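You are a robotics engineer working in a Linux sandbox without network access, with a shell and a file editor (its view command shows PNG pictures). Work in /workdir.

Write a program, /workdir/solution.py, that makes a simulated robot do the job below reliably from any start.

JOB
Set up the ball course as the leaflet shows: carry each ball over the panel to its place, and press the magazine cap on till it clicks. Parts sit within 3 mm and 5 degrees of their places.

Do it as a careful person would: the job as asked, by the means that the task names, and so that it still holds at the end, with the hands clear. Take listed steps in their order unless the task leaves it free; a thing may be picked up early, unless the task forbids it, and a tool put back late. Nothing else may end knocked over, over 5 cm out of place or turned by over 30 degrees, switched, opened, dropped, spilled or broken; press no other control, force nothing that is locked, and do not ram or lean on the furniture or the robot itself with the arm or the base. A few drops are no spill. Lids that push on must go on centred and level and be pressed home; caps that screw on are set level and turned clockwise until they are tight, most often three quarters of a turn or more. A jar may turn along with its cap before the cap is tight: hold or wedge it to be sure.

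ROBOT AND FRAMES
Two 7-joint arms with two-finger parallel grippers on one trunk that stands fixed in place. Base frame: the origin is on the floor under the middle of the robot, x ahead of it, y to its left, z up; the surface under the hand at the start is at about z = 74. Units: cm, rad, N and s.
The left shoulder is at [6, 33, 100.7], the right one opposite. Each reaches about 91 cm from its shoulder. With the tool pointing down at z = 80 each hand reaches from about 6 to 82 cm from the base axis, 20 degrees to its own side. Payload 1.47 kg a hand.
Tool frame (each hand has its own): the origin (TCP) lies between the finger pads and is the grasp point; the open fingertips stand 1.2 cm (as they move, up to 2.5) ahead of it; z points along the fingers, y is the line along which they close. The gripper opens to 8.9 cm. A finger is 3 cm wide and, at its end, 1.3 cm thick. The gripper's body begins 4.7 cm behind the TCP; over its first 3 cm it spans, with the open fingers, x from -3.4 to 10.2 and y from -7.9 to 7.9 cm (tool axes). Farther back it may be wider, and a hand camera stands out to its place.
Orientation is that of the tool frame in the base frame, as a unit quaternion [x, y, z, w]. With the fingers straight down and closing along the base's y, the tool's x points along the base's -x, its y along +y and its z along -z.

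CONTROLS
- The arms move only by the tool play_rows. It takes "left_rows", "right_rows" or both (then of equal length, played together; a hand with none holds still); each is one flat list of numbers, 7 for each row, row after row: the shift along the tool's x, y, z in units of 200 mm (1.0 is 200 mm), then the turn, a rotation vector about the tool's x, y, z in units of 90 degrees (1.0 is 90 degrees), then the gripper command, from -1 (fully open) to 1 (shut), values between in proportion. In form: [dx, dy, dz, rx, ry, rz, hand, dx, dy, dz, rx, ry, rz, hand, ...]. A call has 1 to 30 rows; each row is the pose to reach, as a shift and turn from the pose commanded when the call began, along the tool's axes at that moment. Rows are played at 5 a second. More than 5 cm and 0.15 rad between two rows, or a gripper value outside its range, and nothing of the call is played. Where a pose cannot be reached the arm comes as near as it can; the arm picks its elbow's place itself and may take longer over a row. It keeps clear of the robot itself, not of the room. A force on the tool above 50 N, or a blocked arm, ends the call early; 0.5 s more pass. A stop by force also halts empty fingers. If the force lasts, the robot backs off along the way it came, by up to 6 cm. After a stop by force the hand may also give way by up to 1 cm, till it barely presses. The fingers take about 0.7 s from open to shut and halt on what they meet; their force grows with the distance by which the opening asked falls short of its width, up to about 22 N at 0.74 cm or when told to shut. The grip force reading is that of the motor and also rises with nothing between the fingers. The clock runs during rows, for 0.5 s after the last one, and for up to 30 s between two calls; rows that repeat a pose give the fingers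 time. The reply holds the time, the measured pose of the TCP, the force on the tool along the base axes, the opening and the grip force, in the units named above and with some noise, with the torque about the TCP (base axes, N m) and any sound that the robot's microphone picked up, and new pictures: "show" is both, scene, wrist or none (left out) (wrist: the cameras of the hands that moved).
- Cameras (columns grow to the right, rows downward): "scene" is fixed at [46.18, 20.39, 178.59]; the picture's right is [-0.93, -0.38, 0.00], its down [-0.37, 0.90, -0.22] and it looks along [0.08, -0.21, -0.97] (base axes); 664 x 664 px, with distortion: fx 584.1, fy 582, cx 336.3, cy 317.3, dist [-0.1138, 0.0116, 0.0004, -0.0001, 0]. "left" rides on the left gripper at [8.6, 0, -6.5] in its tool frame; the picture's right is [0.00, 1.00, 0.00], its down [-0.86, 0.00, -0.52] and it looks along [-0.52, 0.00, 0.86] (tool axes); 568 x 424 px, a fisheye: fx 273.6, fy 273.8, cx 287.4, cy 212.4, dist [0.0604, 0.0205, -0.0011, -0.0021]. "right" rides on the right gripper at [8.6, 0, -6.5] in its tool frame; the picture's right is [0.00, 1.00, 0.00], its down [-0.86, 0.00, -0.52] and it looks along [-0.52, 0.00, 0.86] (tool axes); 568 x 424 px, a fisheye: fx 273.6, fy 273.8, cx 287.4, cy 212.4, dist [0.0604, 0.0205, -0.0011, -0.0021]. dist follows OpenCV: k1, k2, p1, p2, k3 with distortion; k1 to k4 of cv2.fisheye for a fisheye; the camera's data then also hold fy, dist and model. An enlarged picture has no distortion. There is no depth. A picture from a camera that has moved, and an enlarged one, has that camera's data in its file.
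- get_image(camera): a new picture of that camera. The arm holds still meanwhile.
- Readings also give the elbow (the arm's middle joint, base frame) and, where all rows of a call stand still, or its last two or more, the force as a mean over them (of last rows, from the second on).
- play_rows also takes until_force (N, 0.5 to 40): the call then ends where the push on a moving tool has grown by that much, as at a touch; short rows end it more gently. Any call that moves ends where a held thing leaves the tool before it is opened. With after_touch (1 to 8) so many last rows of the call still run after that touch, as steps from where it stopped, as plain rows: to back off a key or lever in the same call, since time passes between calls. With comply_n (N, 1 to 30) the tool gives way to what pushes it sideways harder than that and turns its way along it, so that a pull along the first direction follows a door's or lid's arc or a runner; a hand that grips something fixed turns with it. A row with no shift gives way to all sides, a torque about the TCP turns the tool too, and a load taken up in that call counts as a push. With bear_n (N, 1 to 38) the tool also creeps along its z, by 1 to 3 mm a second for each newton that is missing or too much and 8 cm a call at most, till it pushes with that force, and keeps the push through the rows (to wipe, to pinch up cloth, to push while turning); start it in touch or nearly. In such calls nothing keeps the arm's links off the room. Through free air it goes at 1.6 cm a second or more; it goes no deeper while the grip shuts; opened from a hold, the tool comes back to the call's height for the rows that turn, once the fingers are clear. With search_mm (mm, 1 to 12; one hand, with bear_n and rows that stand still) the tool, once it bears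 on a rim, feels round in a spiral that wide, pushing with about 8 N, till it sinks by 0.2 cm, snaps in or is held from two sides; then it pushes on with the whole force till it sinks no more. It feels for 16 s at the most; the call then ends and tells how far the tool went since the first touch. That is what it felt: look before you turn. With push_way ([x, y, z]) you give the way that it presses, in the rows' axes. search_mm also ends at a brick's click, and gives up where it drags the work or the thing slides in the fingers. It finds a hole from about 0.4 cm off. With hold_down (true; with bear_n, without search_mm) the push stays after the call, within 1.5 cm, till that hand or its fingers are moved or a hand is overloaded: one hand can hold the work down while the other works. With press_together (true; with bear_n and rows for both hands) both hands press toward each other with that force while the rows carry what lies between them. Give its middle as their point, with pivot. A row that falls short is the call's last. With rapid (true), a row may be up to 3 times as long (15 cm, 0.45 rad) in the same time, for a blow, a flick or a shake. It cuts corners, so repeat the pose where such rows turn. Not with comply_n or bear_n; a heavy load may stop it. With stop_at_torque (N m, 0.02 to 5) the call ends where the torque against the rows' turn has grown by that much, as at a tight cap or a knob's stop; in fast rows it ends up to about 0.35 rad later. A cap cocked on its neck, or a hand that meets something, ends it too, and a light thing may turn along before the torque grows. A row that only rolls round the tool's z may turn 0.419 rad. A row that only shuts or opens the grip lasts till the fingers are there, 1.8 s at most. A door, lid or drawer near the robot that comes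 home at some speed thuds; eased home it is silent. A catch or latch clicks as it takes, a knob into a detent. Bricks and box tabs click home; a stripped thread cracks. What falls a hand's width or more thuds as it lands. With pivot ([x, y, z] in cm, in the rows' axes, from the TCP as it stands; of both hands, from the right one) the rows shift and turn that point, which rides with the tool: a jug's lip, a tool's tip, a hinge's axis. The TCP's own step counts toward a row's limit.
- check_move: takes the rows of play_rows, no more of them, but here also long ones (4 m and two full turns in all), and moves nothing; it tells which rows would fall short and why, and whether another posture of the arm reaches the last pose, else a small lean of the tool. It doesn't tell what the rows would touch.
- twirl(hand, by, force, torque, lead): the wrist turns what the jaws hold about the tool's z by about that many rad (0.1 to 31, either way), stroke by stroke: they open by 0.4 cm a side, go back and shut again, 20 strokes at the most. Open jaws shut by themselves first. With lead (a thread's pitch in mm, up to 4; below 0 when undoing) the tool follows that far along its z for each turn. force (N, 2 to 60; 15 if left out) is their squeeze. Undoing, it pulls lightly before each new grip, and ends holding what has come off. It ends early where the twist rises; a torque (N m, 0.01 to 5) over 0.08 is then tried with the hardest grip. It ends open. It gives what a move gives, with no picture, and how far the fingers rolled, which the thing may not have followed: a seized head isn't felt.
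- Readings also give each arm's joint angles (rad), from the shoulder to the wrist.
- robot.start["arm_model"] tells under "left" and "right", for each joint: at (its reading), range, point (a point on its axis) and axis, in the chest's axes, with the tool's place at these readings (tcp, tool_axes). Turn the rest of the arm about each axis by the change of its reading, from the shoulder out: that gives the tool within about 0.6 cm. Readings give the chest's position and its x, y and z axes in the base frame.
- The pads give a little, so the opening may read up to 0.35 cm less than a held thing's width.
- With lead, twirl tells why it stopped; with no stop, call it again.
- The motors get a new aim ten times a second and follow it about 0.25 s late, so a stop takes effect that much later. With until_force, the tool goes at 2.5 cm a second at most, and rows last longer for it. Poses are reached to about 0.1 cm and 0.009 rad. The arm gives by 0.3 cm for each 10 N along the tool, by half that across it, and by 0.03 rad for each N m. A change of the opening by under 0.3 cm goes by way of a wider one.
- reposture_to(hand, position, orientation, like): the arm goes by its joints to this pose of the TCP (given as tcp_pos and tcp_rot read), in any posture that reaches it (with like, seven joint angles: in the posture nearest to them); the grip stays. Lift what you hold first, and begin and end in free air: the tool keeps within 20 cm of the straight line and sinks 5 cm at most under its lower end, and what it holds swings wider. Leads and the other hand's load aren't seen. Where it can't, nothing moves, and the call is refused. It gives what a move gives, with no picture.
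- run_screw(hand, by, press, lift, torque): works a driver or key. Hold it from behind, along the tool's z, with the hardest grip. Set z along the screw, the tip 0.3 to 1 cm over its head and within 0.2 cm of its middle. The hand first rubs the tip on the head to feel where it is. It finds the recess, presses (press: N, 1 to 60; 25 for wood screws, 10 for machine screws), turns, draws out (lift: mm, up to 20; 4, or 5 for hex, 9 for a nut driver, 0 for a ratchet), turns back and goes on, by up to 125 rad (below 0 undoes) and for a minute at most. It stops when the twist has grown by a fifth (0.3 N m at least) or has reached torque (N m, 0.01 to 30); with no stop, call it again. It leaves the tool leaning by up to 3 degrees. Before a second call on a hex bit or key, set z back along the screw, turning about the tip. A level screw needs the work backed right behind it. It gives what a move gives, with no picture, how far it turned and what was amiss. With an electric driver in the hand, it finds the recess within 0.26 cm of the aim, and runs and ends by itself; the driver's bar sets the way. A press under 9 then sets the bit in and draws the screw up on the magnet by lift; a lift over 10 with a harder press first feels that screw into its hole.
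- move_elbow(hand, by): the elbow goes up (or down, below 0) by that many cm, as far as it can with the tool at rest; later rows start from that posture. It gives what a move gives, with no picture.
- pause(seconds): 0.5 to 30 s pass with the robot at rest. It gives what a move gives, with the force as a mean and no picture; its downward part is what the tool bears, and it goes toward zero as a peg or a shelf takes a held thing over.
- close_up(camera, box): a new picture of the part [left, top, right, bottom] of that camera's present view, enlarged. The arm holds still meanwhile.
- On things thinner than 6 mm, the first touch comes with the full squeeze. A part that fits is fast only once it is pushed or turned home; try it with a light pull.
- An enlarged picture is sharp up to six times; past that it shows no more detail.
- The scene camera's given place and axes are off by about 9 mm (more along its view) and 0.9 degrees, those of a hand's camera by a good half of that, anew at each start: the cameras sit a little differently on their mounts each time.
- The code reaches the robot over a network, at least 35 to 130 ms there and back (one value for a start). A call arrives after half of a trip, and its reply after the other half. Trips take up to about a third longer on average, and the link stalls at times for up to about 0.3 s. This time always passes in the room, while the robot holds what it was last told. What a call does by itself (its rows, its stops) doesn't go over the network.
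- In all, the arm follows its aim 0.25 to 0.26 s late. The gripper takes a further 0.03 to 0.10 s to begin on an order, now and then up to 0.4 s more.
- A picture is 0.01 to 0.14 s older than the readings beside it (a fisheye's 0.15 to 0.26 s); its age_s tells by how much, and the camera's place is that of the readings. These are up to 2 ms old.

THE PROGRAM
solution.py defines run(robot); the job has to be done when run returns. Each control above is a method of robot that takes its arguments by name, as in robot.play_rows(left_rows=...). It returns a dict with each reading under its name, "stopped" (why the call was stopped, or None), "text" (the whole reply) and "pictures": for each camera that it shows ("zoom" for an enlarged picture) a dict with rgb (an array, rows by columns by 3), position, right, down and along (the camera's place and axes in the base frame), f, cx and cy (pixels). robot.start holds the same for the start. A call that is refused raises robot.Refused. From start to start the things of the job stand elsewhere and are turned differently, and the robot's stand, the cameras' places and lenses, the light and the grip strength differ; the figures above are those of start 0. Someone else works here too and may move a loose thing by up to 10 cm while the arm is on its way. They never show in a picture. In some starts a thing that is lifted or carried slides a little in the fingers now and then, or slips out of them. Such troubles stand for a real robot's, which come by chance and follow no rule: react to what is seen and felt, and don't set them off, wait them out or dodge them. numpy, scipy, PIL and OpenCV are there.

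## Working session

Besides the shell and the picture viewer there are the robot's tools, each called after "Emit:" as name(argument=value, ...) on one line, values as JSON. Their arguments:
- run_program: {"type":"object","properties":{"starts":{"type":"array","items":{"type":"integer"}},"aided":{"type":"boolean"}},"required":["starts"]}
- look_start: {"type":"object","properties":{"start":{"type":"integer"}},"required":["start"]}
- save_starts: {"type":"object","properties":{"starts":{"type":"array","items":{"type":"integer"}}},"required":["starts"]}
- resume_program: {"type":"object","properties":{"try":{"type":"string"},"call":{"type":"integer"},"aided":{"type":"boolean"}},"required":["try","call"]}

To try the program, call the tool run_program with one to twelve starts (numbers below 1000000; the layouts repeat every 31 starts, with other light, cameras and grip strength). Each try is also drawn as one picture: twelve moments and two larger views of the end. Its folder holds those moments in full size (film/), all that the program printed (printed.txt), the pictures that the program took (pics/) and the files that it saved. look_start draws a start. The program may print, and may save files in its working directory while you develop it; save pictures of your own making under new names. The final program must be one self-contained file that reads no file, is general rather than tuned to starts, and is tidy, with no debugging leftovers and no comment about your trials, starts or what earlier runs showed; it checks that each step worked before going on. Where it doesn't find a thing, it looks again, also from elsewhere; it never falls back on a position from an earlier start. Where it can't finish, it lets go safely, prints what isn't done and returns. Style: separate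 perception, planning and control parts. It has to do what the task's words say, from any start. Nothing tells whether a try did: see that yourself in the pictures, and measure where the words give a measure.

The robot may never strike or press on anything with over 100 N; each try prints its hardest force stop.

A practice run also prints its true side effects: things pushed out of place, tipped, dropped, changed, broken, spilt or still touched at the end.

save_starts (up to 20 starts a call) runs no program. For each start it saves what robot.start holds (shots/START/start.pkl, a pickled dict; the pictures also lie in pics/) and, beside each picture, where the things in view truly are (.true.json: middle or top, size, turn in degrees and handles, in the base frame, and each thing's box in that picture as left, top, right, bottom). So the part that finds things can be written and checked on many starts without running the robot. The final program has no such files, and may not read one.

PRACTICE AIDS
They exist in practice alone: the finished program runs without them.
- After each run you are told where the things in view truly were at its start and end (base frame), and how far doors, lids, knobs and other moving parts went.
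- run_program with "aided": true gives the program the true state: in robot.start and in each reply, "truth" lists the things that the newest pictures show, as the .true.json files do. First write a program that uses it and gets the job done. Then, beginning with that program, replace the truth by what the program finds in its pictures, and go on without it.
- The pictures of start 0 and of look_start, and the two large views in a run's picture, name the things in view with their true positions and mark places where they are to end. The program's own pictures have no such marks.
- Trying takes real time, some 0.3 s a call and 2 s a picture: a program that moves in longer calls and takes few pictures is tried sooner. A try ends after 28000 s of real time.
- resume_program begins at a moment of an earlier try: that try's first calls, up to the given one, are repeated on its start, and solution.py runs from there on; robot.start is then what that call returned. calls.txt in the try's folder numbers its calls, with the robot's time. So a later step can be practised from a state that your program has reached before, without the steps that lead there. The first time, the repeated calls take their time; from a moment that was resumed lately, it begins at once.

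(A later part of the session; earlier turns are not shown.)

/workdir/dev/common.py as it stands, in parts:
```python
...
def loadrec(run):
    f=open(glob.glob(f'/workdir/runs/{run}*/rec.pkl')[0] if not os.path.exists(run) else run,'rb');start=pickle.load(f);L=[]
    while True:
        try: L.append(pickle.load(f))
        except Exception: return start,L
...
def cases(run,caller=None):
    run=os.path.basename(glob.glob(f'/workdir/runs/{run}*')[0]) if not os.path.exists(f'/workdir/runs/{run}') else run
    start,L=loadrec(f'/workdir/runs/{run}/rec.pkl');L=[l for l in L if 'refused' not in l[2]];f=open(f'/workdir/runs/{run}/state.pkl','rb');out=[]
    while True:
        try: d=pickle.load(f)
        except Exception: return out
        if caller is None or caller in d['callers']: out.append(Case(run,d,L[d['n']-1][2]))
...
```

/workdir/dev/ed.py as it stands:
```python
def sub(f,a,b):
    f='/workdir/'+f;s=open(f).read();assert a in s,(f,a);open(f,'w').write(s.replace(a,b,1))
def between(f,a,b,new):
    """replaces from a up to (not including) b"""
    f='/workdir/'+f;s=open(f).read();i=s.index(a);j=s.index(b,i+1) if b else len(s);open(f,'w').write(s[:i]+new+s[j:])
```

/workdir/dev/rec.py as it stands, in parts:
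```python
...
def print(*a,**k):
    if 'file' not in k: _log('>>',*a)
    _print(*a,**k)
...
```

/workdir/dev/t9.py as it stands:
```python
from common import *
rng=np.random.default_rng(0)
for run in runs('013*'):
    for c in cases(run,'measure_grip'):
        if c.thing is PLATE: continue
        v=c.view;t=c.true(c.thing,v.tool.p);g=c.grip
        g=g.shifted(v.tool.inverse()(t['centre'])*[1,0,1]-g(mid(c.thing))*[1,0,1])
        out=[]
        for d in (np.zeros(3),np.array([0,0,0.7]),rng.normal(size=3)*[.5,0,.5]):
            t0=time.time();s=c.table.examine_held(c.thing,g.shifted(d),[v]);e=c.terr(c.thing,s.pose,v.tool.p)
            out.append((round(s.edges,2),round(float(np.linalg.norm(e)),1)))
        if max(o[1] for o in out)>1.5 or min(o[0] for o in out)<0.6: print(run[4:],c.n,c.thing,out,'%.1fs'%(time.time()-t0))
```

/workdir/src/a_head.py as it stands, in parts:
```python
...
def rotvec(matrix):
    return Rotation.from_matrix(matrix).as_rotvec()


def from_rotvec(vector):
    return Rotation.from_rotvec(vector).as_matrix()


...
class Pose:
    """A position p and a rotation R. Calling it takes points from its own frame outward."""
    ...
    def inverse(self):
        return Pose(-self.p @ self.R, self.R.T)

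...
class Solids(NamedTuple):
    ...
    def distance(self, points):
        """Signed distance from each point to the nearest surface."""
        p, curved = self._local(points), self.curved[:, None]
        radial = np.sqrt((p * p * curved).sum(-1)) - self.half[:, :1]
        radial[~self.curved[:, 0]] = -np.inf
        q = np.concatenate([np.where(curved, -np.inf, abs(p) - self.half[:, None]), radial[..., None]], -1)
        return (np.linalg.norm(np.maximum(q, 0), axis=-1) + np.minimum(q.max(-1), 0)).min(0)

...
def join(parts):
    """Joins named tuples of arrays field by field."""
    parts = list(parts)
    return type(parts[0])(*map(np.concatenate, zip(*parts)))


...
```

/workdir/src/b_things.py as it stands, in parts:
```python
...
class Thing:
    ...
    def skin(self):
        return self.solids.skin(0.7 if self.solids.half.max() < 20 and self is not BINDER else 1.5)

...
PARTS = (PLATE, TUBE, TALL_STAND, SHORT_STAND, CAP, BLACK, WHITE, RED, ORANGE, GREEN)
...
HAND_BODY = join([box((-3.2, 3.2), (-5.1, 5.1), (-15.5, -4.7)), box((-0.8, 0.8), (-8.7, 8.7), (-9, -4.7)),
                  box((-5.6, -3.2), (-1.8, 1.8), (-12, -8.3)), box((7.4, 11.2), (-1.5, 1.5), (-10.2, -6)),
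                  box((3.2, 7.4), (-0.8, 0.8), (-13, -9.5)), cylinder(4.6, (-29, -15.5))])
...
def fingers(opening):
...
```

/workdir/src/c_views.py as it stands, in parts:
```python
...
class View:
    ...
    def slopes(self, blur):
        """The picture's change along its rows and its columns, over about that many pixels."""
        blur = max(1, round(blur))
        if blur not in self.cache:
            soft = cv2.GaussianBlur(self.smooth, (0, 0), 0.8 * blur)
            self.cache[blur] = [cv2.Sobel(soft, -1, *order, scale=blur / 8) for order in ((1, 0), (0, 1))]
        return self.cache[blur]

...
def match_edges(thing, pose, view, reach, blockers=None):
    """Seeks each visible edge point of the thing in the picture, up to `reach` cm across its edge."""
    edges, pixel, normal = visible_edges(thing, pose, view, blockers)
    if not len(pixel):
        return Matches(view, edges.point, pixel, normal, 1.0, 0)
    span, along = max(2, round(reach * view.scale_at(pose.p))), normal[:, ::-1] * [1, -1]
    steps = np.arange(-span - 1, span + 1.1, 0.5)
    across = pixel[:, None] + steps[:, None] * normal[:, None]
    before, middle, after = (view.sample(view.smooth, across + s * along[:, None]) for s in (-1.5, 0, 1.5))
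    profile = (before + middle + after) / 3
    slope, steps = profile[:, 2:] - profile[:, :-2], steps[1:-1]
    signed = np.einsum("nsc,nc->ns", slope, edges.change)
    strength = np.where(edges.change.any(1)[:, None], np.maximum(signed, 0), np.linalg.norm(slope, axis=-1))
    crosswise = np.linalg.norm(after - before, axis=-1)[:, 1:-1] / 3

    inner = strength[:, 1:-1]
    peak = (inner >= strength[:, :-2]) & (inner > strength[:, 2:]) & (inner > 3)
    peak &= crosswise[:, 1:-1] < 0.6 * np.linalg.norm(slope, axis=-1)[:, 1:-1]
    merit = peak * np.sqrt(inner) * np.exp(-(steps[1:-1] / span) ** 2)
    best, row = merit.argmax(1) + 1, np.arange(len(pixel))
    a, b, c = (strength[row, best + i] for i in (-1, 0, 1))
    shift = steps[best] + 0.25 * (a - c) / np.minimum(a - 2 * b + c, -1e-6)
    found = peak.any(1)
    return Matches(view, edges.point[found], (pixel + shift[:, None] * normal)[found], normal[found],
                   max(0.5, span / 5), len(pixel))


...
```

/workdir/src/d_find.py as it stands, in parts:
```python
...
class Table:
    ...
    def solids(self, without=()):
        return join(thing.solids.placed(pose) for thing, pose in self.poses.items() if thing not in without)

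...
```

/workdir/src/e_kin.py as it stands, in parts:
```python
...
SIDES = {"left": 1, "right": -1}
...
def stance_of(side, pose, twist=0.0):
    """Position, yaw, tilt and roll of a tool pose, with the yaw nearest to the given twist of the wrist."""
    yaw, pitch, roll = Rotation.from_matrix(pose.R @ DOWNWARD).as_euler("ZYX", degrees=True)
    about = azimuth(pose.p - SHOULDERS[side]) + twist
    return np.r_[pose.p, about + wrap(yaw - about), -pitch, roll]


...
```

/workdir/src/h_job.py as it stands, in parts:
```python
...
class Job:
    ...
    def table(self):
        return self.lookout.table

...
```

View /workdir/v/a.png

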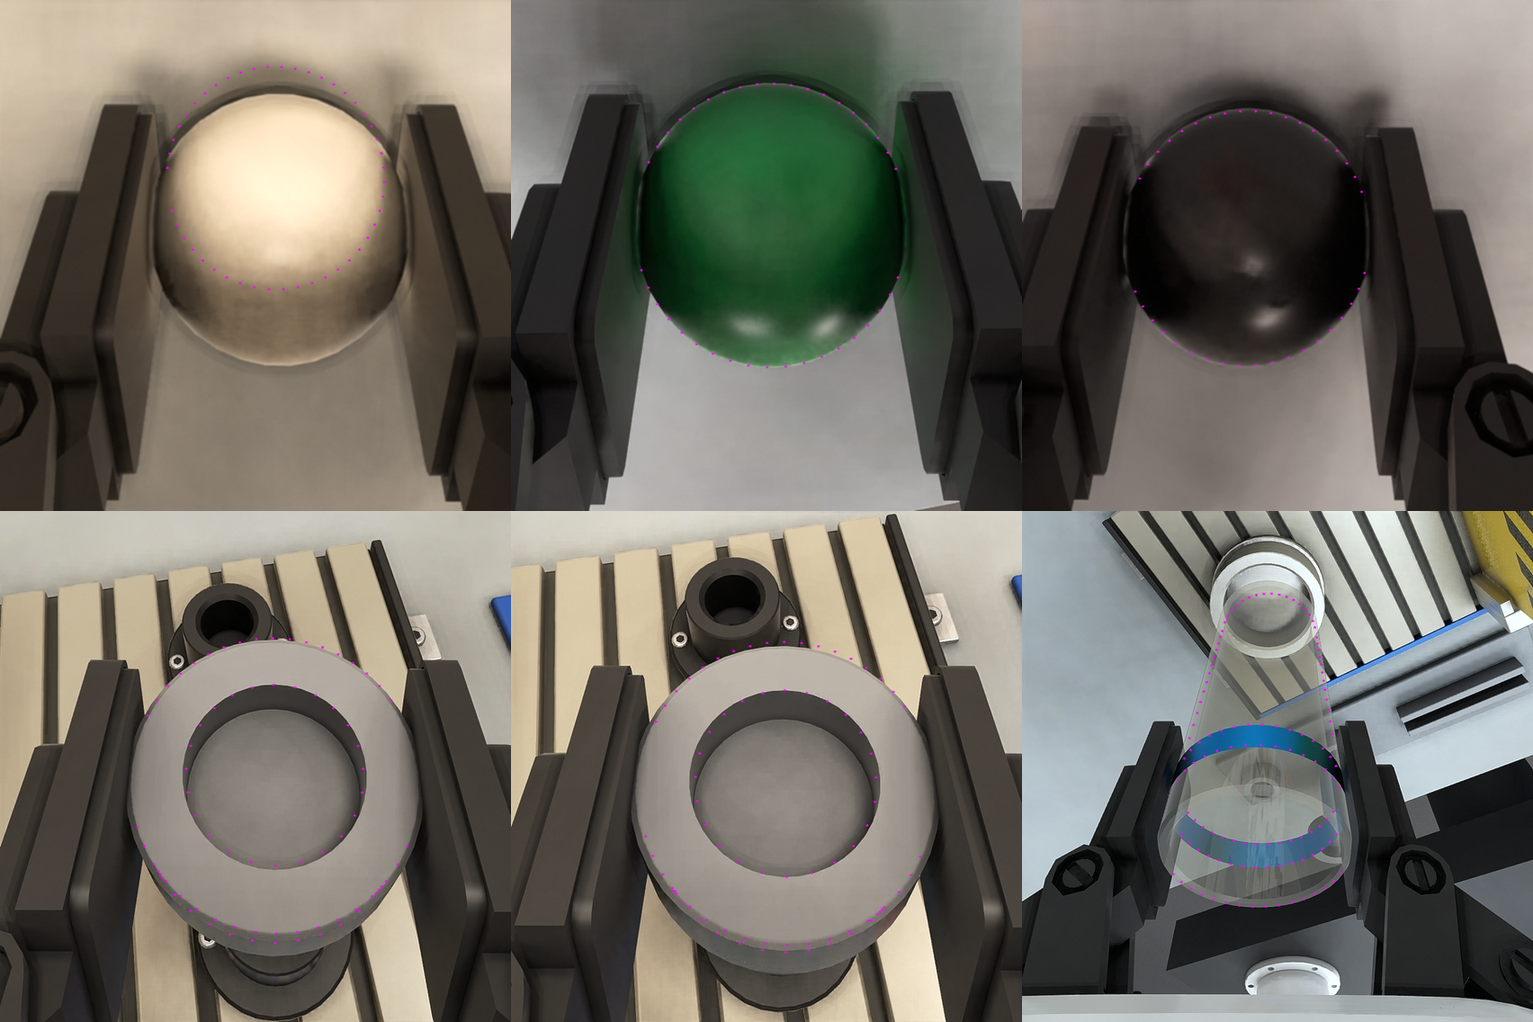

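```bash
cd /workdir/dev; cat t5.py; python3 - <<'E'
from ed import *
sub('src/c_views.py','''            soft = cv2.GaussianBlur(self.smooth, (0, 0), 0.8 * blur)
''','''            soft = cv2.GaussianBlur(self.smooth, (0, 0), 0.8 * blur) - cv2.GaussianBlur(self.smooth, (0, 0), 3 * blur)
''')
sub('src/c_views.py','''The picture's change along its rows and its columns, over about that many pixels."""''','''The picture's change along its rows and its columns, over about that many pixels, without soft shading."""''')
sub('src/c_views.py','''    peak &= crosswise''','''    peak &= inner > 1.4 * cv2.blur(strength, (17, 1))[:, 1:-1]
    peak &= crosswise''')
E
python3 t9.py
```

```text
exec(open('/workdir/dev/common.py').read())
NAMES={'hurdle plate':'hurdle plate','tube':'magazine tube','tall stand':'tall ball stand','short stand':'short ball stand','cap':'magazine cap','parts rack':'parts rack','ball rack':'ball rack','binder':'ring binder','leaflet':'leaflet'}
def err(thing,pose,T):
    c=pose((thing.solids.centre[0] if not isinstance(thing,Stand) else Z*thing.height/2))
    L=T.get(NAMES.get(thing.name,'practice ball'),[])
    if isinstance(thing,(PartsRack,BallRack,Leaflet,Binder)): return min([np.linalg.norm((c-t['centre'])[:2]) for t in L],default=-1)
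    return min([np.linalg.norm(c-t['centre']) for t in L],default=-1)
if __name__=='__main__':
  for run in SURVEYS[int(sys.argv[1]):int(sys.argv[2])]:
    P,V=calibrated(run);T=run_truth(run);t=time.time()
    W=[v for v in V[3:] if 'zoom' not in v.tag];tab=Table(P)
    S=Search(tab,W,P.p[:2]+[8,-8],(42,62));out=[]
    for thing in (LEAFLET,BINDER,BALL_RACK,PLATE,PARTS_RACK)+PARTS[1:]:
        hints=[tab.poses[PLATE]@Pose((7*s,0,-.8),turn(Z,90+90*s)) for s in(-1,1)] if thing is PARTS_RACK else []
        s=S.find(thing,hints)
        if not s: out.append(f'{thing.name}: NONE');continue
        e=err(thing,s.pose,T)
        out.append('%s %d/%d%s'%(thing.name[:4],s.edges*100,s.colours*100,' E%.2f'%e if e>.2 and thing is not LEAFLET else ''))
        tab.poses[thing]=s.pose
    print(run[9:],'%.0fs'%(time.time()-t),'|'.join(out),(tab.poses[LEAFLET].p-P.p)[:2],round(azimuth(tab.poses[LEAFLET].R[:,0])),(tab.poses[BINDER].p-P.p)[:2])
    if len(sys.argv)>3:
        print(rotvec(fit(LEAFLET,tab.poses[LEAFLET],W,(1,1,.01,.01,10,5),(2,1,.5,.3,.2))[0].R)*57.3)
  mont([overlay(v,list(tab.poses.items())[1:],1.5) for v in W[:4]],'v/a.png',2)
start93 108 red ball [(0.59, 0.5), (0.59, 0.5), (0.59, 0.5)] 0.1s
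start93 138 short stand [(0.96, 0.3), (0.66, 5.2), (0.58, 5.4)] 0.3s
start93 141 short stand [(0.87, 0.4), (0.5, 8.9), (0.5, 7.9)] 0.4s
start93 148 short stand [(0.51, 8.7), (0.54, 8.4), (0.54, 6.3)] 0.4s
start93 150 short stand [(0.41, 8.0), (0.44, 9.0), (0.44, 9.1)] 0.3s
start93 156 short stand [(0.9, 0.5), (0.44, 7.3), (0.9, 0.5)] 0.4s
start96 50 tube [(0.58, 0.4), (0.59, 0.4), (0.59, 0.4)] 0.2s
start96 70 black ball [(1.0, 2.1), (0.74, 4.7), (0.79, 4.8)] 0.1s
start98 53 tube [(0.63, 0.6), (0.63, 0.6), (0.28, 11.1)] 0.2s
start98 68 black ball [(0.97, 1.6), (0.97, 1.6), (0.97, 1.6)] 0.1s
start98 139 short stand [(0.7, 0.9), (0.69, 2.3), (0.69, 2.2)] 0.3s
start98 191 green ball [(0.42, 0.6), (0.38, 0.7), (0.42, 0.6)] 0.1s
start99 52 tube [(0.59, 1.0), (0.59, 1.0), (0.59, 1.0)] 0.3s
start99 158 tall stand [(0.6, 1.0), (0.59, 1.0), (0.61, 1.0)] 0.4s
start99 161 tall stand [(0.48, 0.7), (0.48, 0.7), (0.48, 0.7)] 0.3s
start99 195 green ball [(0.44, 0.8), (0.44, 0.8), (0.42, 0.8)] 0.1s
```

```bash
cd /workdir/dev; cat > t11.py <<'E'
from common import *
for run,n,side in (('013_start101',27,'right'),('013_start101',41,'left'),('013_start93',178,'right'),('013_start93',192,None)):
    start,L=loadrec(run);r=L[n-1][2];c=[c for c in cases(run) if c.n<n][-1];side=c.d['camera']
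    tool=Pose(r[side+'_tcp_pos'],Rotation.from_quat(r[side+'_tcp_rot']).as_matrix());op=r[side+'_opening']
    print(run,n,stance_of(side,tool).round(1),op,r['stopped'][60:],r[side+'_ft_force'],r[side+'_torque'],r[side+'_elbow'])
    for th,p in c.table.poses.items():
        pts=tool.inverse()(p(th.solids.skin(0.2 if th in PARTS else 0.5)));d=join([HAND_BODY,fingers(op)]).distance(pts)
        if d.min()<2.5: print('   ',th,'gap %.2f'%d.min(),'at tool',pts[d.argmin()])
    print('   ',[(t['name'],t['centre'],t['tilt']) for t in r['truth'] if 'stand' in t['name']])
E
python3 t11.py
```

```text
013_start101 27 [38.9  3.  83.3 90.4  0.4  0.2] 1.76 d by as much as was asked; the commanded pose now lies on the row's line, as far along as the tool got [0.1, 0.3, -0.1] [-0.01, 0.04, -0.02] [17.69, -26.98, 127.54]
    hurdle plate gap 0.49 at tool [1.4  0.39 2.42]
    tall stand gap 0.12 at tool [ 1.12 -3.   -1.44]
    [('tall ball stand', [33.9, 4.0, 79.4], 0), ('short ball stand', [45.9, 6.5, 77.4], 0)]
013_start101 41 [ 39.2   3.   83.3 -89.9   0.2  -0.4] 1.72  by as much as was asked; the commanded pose now lies on the row's line, as far along as the tool got [-0.8, 0.1, 0.6] [0.0, 0.06, 0.03] [24.41, 39.49, 123.26]
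    hurdle plate gap 0.48 at tool [1.42 0.38 0.06]
    tall stand gap 0.36 at tool [-1.12  3.22 -1.47]
    [('tall ball stand', [33.8, 4.0, 79.4], 0), ('short ball stand', [45.9, 6.5, 77.4], 0)]
013_start93 178 [ 46.5   0.5  78.3 135.5   3.3  -0.5] 5.39 d by as much as was asked; the commanded pose now lies on the row's line, as far along as the tool got [-0.9, -1.4, 1.6] [0.02, 0.02, -0.01] [23.53, -27.53, 123.69]
    parts rack gap 0.28 at tool [1.72 3.61 2.26]
    short stand gap 0.58 at tool [-0.04 -2.11  2.21]
    [('tall ball stand', [53.0, 34.3, 79.4], 0), ('short ball stand', [48.5, -1.4, 75.5], 77)]
013_start93 192 [ 46.4   0.7  78.1 129.7 -16.1 -10. ] 5.38 d by as much as was asked; the commanded pose now lies on the row's line, as far along as the tool got [-0.6, -0.1, 1.1] [0.03, -0.05, -0.01] [22.6, -26.75, 124.17]
    parts rack gap 0.54 at tool [1.91 3.78 2.16]
    short stand gap 0.21 at tool [-0.21 -2.48  2.13]
    [('tall ball stand', [53.0, 34.3, 79.4], 0), ('short ball stand', [48.5, -1.4, 75.5], 77)]
```

```bash
cd /workdir/dev; cat > t12.py <<'E'
from common import *
for run in ('013_start98',):
    start,L=loadrec(run);R=dict(start);cmd={}
    T=lambda r,s:Pose(r[s+'_tcp_pos'],Rotation.from_quat(r[s+'_tcp_rot']).as_matrix())
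    for i,(n,a,r) in enumerate(L[:100]):
        if n!='play_rows': continue
        for s in SIDES:
            if s+'_rows' in a:
                rows=np.array(a[s+'_rows']).reshape(-1,7);step=Pose(rows[-1,:3]*20,from_rotvec(rows[-1,3:6]*np.pi/2))
                g=T(R,s)@step;m=T(r,s)
                cmd[s]=cmd.get(s,T(R,s))@step
                if r['stopped']: cmd[s]=m
                if i>22 and s=='right' or i>40 and s=='left': print(i+1,s[0],len(rows),'%.1f'%np.linalg.norm(step.p),[k[:5] for k in a if 'rows' not in k],'STOP' if r['stopped'] else '',((m.p-g.p)*10).round(1),(rotvec(m.R@g.R.T)*1000).round(),'|',((m.p-cmd[s].p)*10).round(1),(rotvec(m.R@cmd[s].R.T)*1000).round())
        R.update(r)
E
python3 t12.py
```

```text
25 r 4 3.1 []  [-1.  -0.1 -0.4] [ 1.  1. -0.] | [-0.3  1.7  0.4] [ 2. -0.  1.]
27 r 12 4.5 ['until']  [ 0.  -1.6 -1. ] [-7.  1. -1.] | [-0.2  0.2 -0.7] [-5.  1.  0.]
28 r 2 0.0 []  [0.1 0.  0.1] [ 6. -0. -0.] | [-0.1  0.2 -0.6] [0. 1. 0.]
30 r 3 3.0 []  [-0.2  0.4  0. ] [0. 0. 0.] | [-0.3  0.6 -0.6] [0. 1. 0.]
31 r 22 16.3 []  [-1.3 -0.4  0. ] [ 0. -4. -1.] | [-1.5  0.2 -0.7] [ 0. -3. -1.]
33 r 4 2.1 []  [0.3 0.3 0.8] [ 2.  5. -1.] | [-1.2  0.5  0.1] [ 3.  2. -3.]
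34 r 4 0.5 []  [ 0.9  0.5 -0. ] [-4.  2. -2.] | [-0.3  1.   0. ] [-1.  4. -4.]
35 r 2 0.1 []  [-0.5 -0.8 -0.4] [0. 0. 0.] | [-0.8  0.1 -0.4] [-1.  4. -4.]
36 r 2 0.1 []  [ 0.   0.4 -0.6] [ 0.  2. -0.] | [-0.8  0.5 -1. ] [-1.  6. -4.]
37 r 25 2.1 ['until']  [ 0.4 -0.7  0.9] [ 4. -3.  5.] | [-0.5 -0.3 -0.2] [3. 3. 0.]
38 r 7 2.5 ['until']  [ 0.3 -0.5 -0.1] [ 2. -5.  1.] | [-0.3 -0.7 -0.3] [ 5. -2.  1.]
39 r 6 0.9 ['until'] STOP [-0.1  0.8  5.7] [-4. -2. -0.] | [0. 0. 0.] [0. 0. 0.]
40 r 2 0.0 []  [0. 0. 0.] [0. 0. 0.] | [0. 0. 0.] [0. 0. 0.]
41 r 8 7.0 []  [ 1.1 -1.5  0.6] [ 0. -0. -0.] | [ 1.1 -1.5  0.6] [ 0. -0. -0.]
43 r 9 51.5 ['rapid']  [2. 6. 1.] [ 0.  2. -2.] | [3.1 4.5 1.6] [ 0.  2. -2.]
44 l 8 36.8 ['rapid']  [ 0.4  0.6 -0.7] [-0. -0. -2.] | [-0.7  0.2  0.9] [-0.  0. -5.]
46 l 3 0.6 []  [-0.3 -0.4  0.2] [-0. -2. -2.] | [-1.1 -0.2  1.2] [-1. -2. -7.]
48 l 12 4.5 ['until']  [-0.1  0.1  0.8] [ 3. -6.  8.] | [-1.1 -0.1  2. ] [ 3. -7.  1.]
49 l 2 0.0 []  [ 0.1 -0.3  0. ] [-3. 10. -2.] | [-1.  -0.4  2. ] [ 0.  3. -1.]
51 l 3 3.0 []  [-0.3  0.5 -0.2] [-0. -0. -0.] | [-1.2  0.1  1.8] [ 0.  3. -1.]
52 l 14 17.5 []  [-1.  -1.1 -0.5] [-3. -5. -4.] | [-2.2 -1.2  1.1] [-3. -2. -6.]
54 l 3 1.9 []  [0.4 0.1 0.1] [ 3. -1.  7.] | [-1.8 -1.2  1.2] [-1. -3.  1.]
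55 l 2 0.1 []  [0.6 0.2 0.2] [-0.  0. -2.] | [-1.2 -1.   1.4] [-1. -3. -2.]
56 l 10 1.0 ['until']  [-0.3  0.4  0.8] [ 3.  1. -4.] | [-1.4 -0.6  2.2] [ 3. -3. -6.]
57 l 5 1.5 ['until']  [ 0.   0.3 -0.5] [-5.  1.  4.] | [-1.4 -0.3  1.7] [-3. -2. -2.]
58 l 6 0.8 ['until'] STOP [ 0.1 -0.4  6.2] [ 1.  2. -0.] | [0. 0. 0.] [0. 0. 0.]
59 l 2 0.0 []  [0.  0.  0.1] [0. 0. 0.] | [0.  0.  0.1] [0. 0. 0.]
60 l 8 7.0 []  [ 0.3 -0.2 -0.9] [-0. -0.  0.] | [ 0.3 -0.2 -0.8] [-0. -0.  0.]
62 l 7 33.1 ['rapid']  [-1.  -2.5  0.5] [ 0. -0.  3.] | [-0.7 -2.7 -0.3] [-0. -0.  3.]
64 l 6 9.8 []  [ 0.2  3.2 -0. ] [ 2. -1. -3.] | [-0.6  0.5 -0.3] [ 2. -1. -0.]
66 l 11 3.9 ['until']  [-0.1 -0.3 -0.1] [ 1.  2. -4.] | [-0.6  0.3 -0.4] [ 3.  1. -5.]
67 l 2 0.0 []  [0.2 0.1 0.3] [ 1. -3. -0.] | [-0.4  0.4 -0.1] [ 3. -2. -5.]
69 l 3 3.0 []  [ 0.9  0.2 -0.5] [-0. -0.  0.] | [ 0.4  0.5 -0.6] [ 3. -2. -5.]
70 l 17 36.1 []  [-2.4  0.7 -1.6] [-2. -2.  7.] | [-1.1 -0.2 -0.9] [ 1. -4.  2.]
72 l 3 1.8 []  [ 0.9 -0.4  0.6] [-2.  8. -4.] | [-0.1 -0.5 -0.3] [-1.  3. -1.]
73 l 2 0.1 []  [0.1 0.7 0.6] [-1. -2.  0.] | [-0.   0.1  0.3] [-1.  1. -1.]
74 l 2 0.1 []  [-0.1 -0.5 -0.4] [ 1.  2. -0.] | [-0.1 -0.4 -0.2] [-1.  3. -1.]
75 l 10 1.1 ['until']  [ 0.   0.  -0.1] [ 5. -5. -4.] | [-0.1 -0.4 -0.3] [ 5. -1. -5.]
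76 l 2 0.0 []  [0.1 0.  0. ] [-2.  1. -0.] | [ 0.  -0.4 -0.3] [ 3. -1. -5.]
77 l 8 7.0 []  [-0.2  0.1 -1. ] [ 2. -1.  2.] | [-0.2 -0.5 -1.3] [ 5. -1. -3.]
79 l 9 48.2 ['rapid']  [-3.2  1.1  0.3] [-2. -4. -0.] | [-2.2  1.   0.6] [ 3. -5. -4.]
80 r 9 47.4 ['rapid']  [-1.6  1.2 -1. ] [ 2. -0.  5.] | [ 1.9  4.5 -0.9] [-0.  2.  3.]
82 r 6 9.6 []  [0.2 0.7 0.4] [ 2. -0. -1.] | [ 1.9  5.2 -0.5] [2. 2. 2.]
84 r 12 4.1 ['until']  [ 1.  -1.6  0.8] [ 2. -0. -3.] | [2.8 3.7 0.3] [ 4.  1. -1.]
85 r 2 0.0 []  [0.  0.  0.2] [0. 0. 0.] | [2.8 3.7 0.5] [ 4.  1. -1.]
87 r 3 3.0 []  [-0.3  0.7 -0.3] [-0.  0.  2.] | [2.5 4.3 0.2] [3. 1. 1.]
88 r 23 35.2 []  [-0.1  1.1 -1.1] [-5. -1. -1.] | [2.3 4.7 0.3] [-2.  0. -0.]
90 r 3 1.8 []  [ 0.7 -0.3  0.2] [ 2. -3. -1.] | [3.  4.4 0.5] [ 0. -3. -1.]
91 r 2 0.1 []  [ 0.2 -0.2 -0.1] [0. 0. 0.] | [3.2 4.2 0.4] [ 0. -3. -1.]
92 r 10 1.1 ['until']  [ 1.   0.1 -0.6] [-1.  7.  1.] | [ 4.2  4.3 -0.2] [-1.  4. -1.]
93 r 2 0.0 []  [0.  0.  0.2] [-0. -0. -2.] | [ 4.2  4.3 -0. ] [-1.  4. -3.]
94 r 8 7.0 []  [-0.1  0.3 -1.1] [ 0. -0.  0.] | [ 4.4  4.7 -1.1] [-1.  4. -3.]
96 r 8 37.2 ['rapid']  [ 1.9 -0.1  1.2] [ 1. -2.  2.] | [5.  4.7 0.7] [-0.  2. -1.]
98 r 6 9.3 []  [-3.  -0.4  1.5] [ 1. -2.  4.] | [1.8 4.3 2.2] [1. 0. 4.]
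100 r 12 4.3 ['until']  [ 2.3 -0.3 -1.8] [ 1. -2. -6.] | [4.  4.  0.4] [ 2. -1. -2.]
```

```bash
cd /workdir/dev; python3 - <<'E'
from common import *
start,L=loadrec('013_start98')
m=start['arm_model']['left']
print(m if not isinstance(m,dict) else {k:v for k,v in m.items()})
E
```

```text
{'at': [0.24347, 0.06754, 0.28222, 1.72351, -0.02059, 1.35228, -2.61119], 'range': [[-3.05433, 3.05433], [-2.02458, 2.05949], [-3.05433, 3.05433], [-0.05236, 3.15905], [-3.05433, 3.05433], [-1.65806, 3.10669], [-3.05433, 3.05433]], 'point': [[6.0, 33.0, 0.0], [6.0, 33.0, 0.0], [7.92, 32.52, 29.23], [12.45, 29.89, 28.89], [42.83, 12.29, 29.07], [42.83, 12.29, 29.07], [49.41, 8.46, 19.38]], 'axis': [[0.0, 0.0, -1.0], [0.2411, 0.9705, 0.0], [-0.0654, 0.0163, -0.9977], [0.5012, 0.8651, -0.0188], [-0.8429, 0.493, 0.2158], [0.5051, 0.863, 0.0014], [-0.0015, -0.0007, 1.0]], 'slides': [False, False, False, False, False, False, False], 'tcp': [49.43, 8.47, 4.4], 'tool_axes': [[-1.0, -0.0008, -0.0015], [-0.0008, 1.0, 0.0007], [0.0015, 0.0007, -1.0]]}
```

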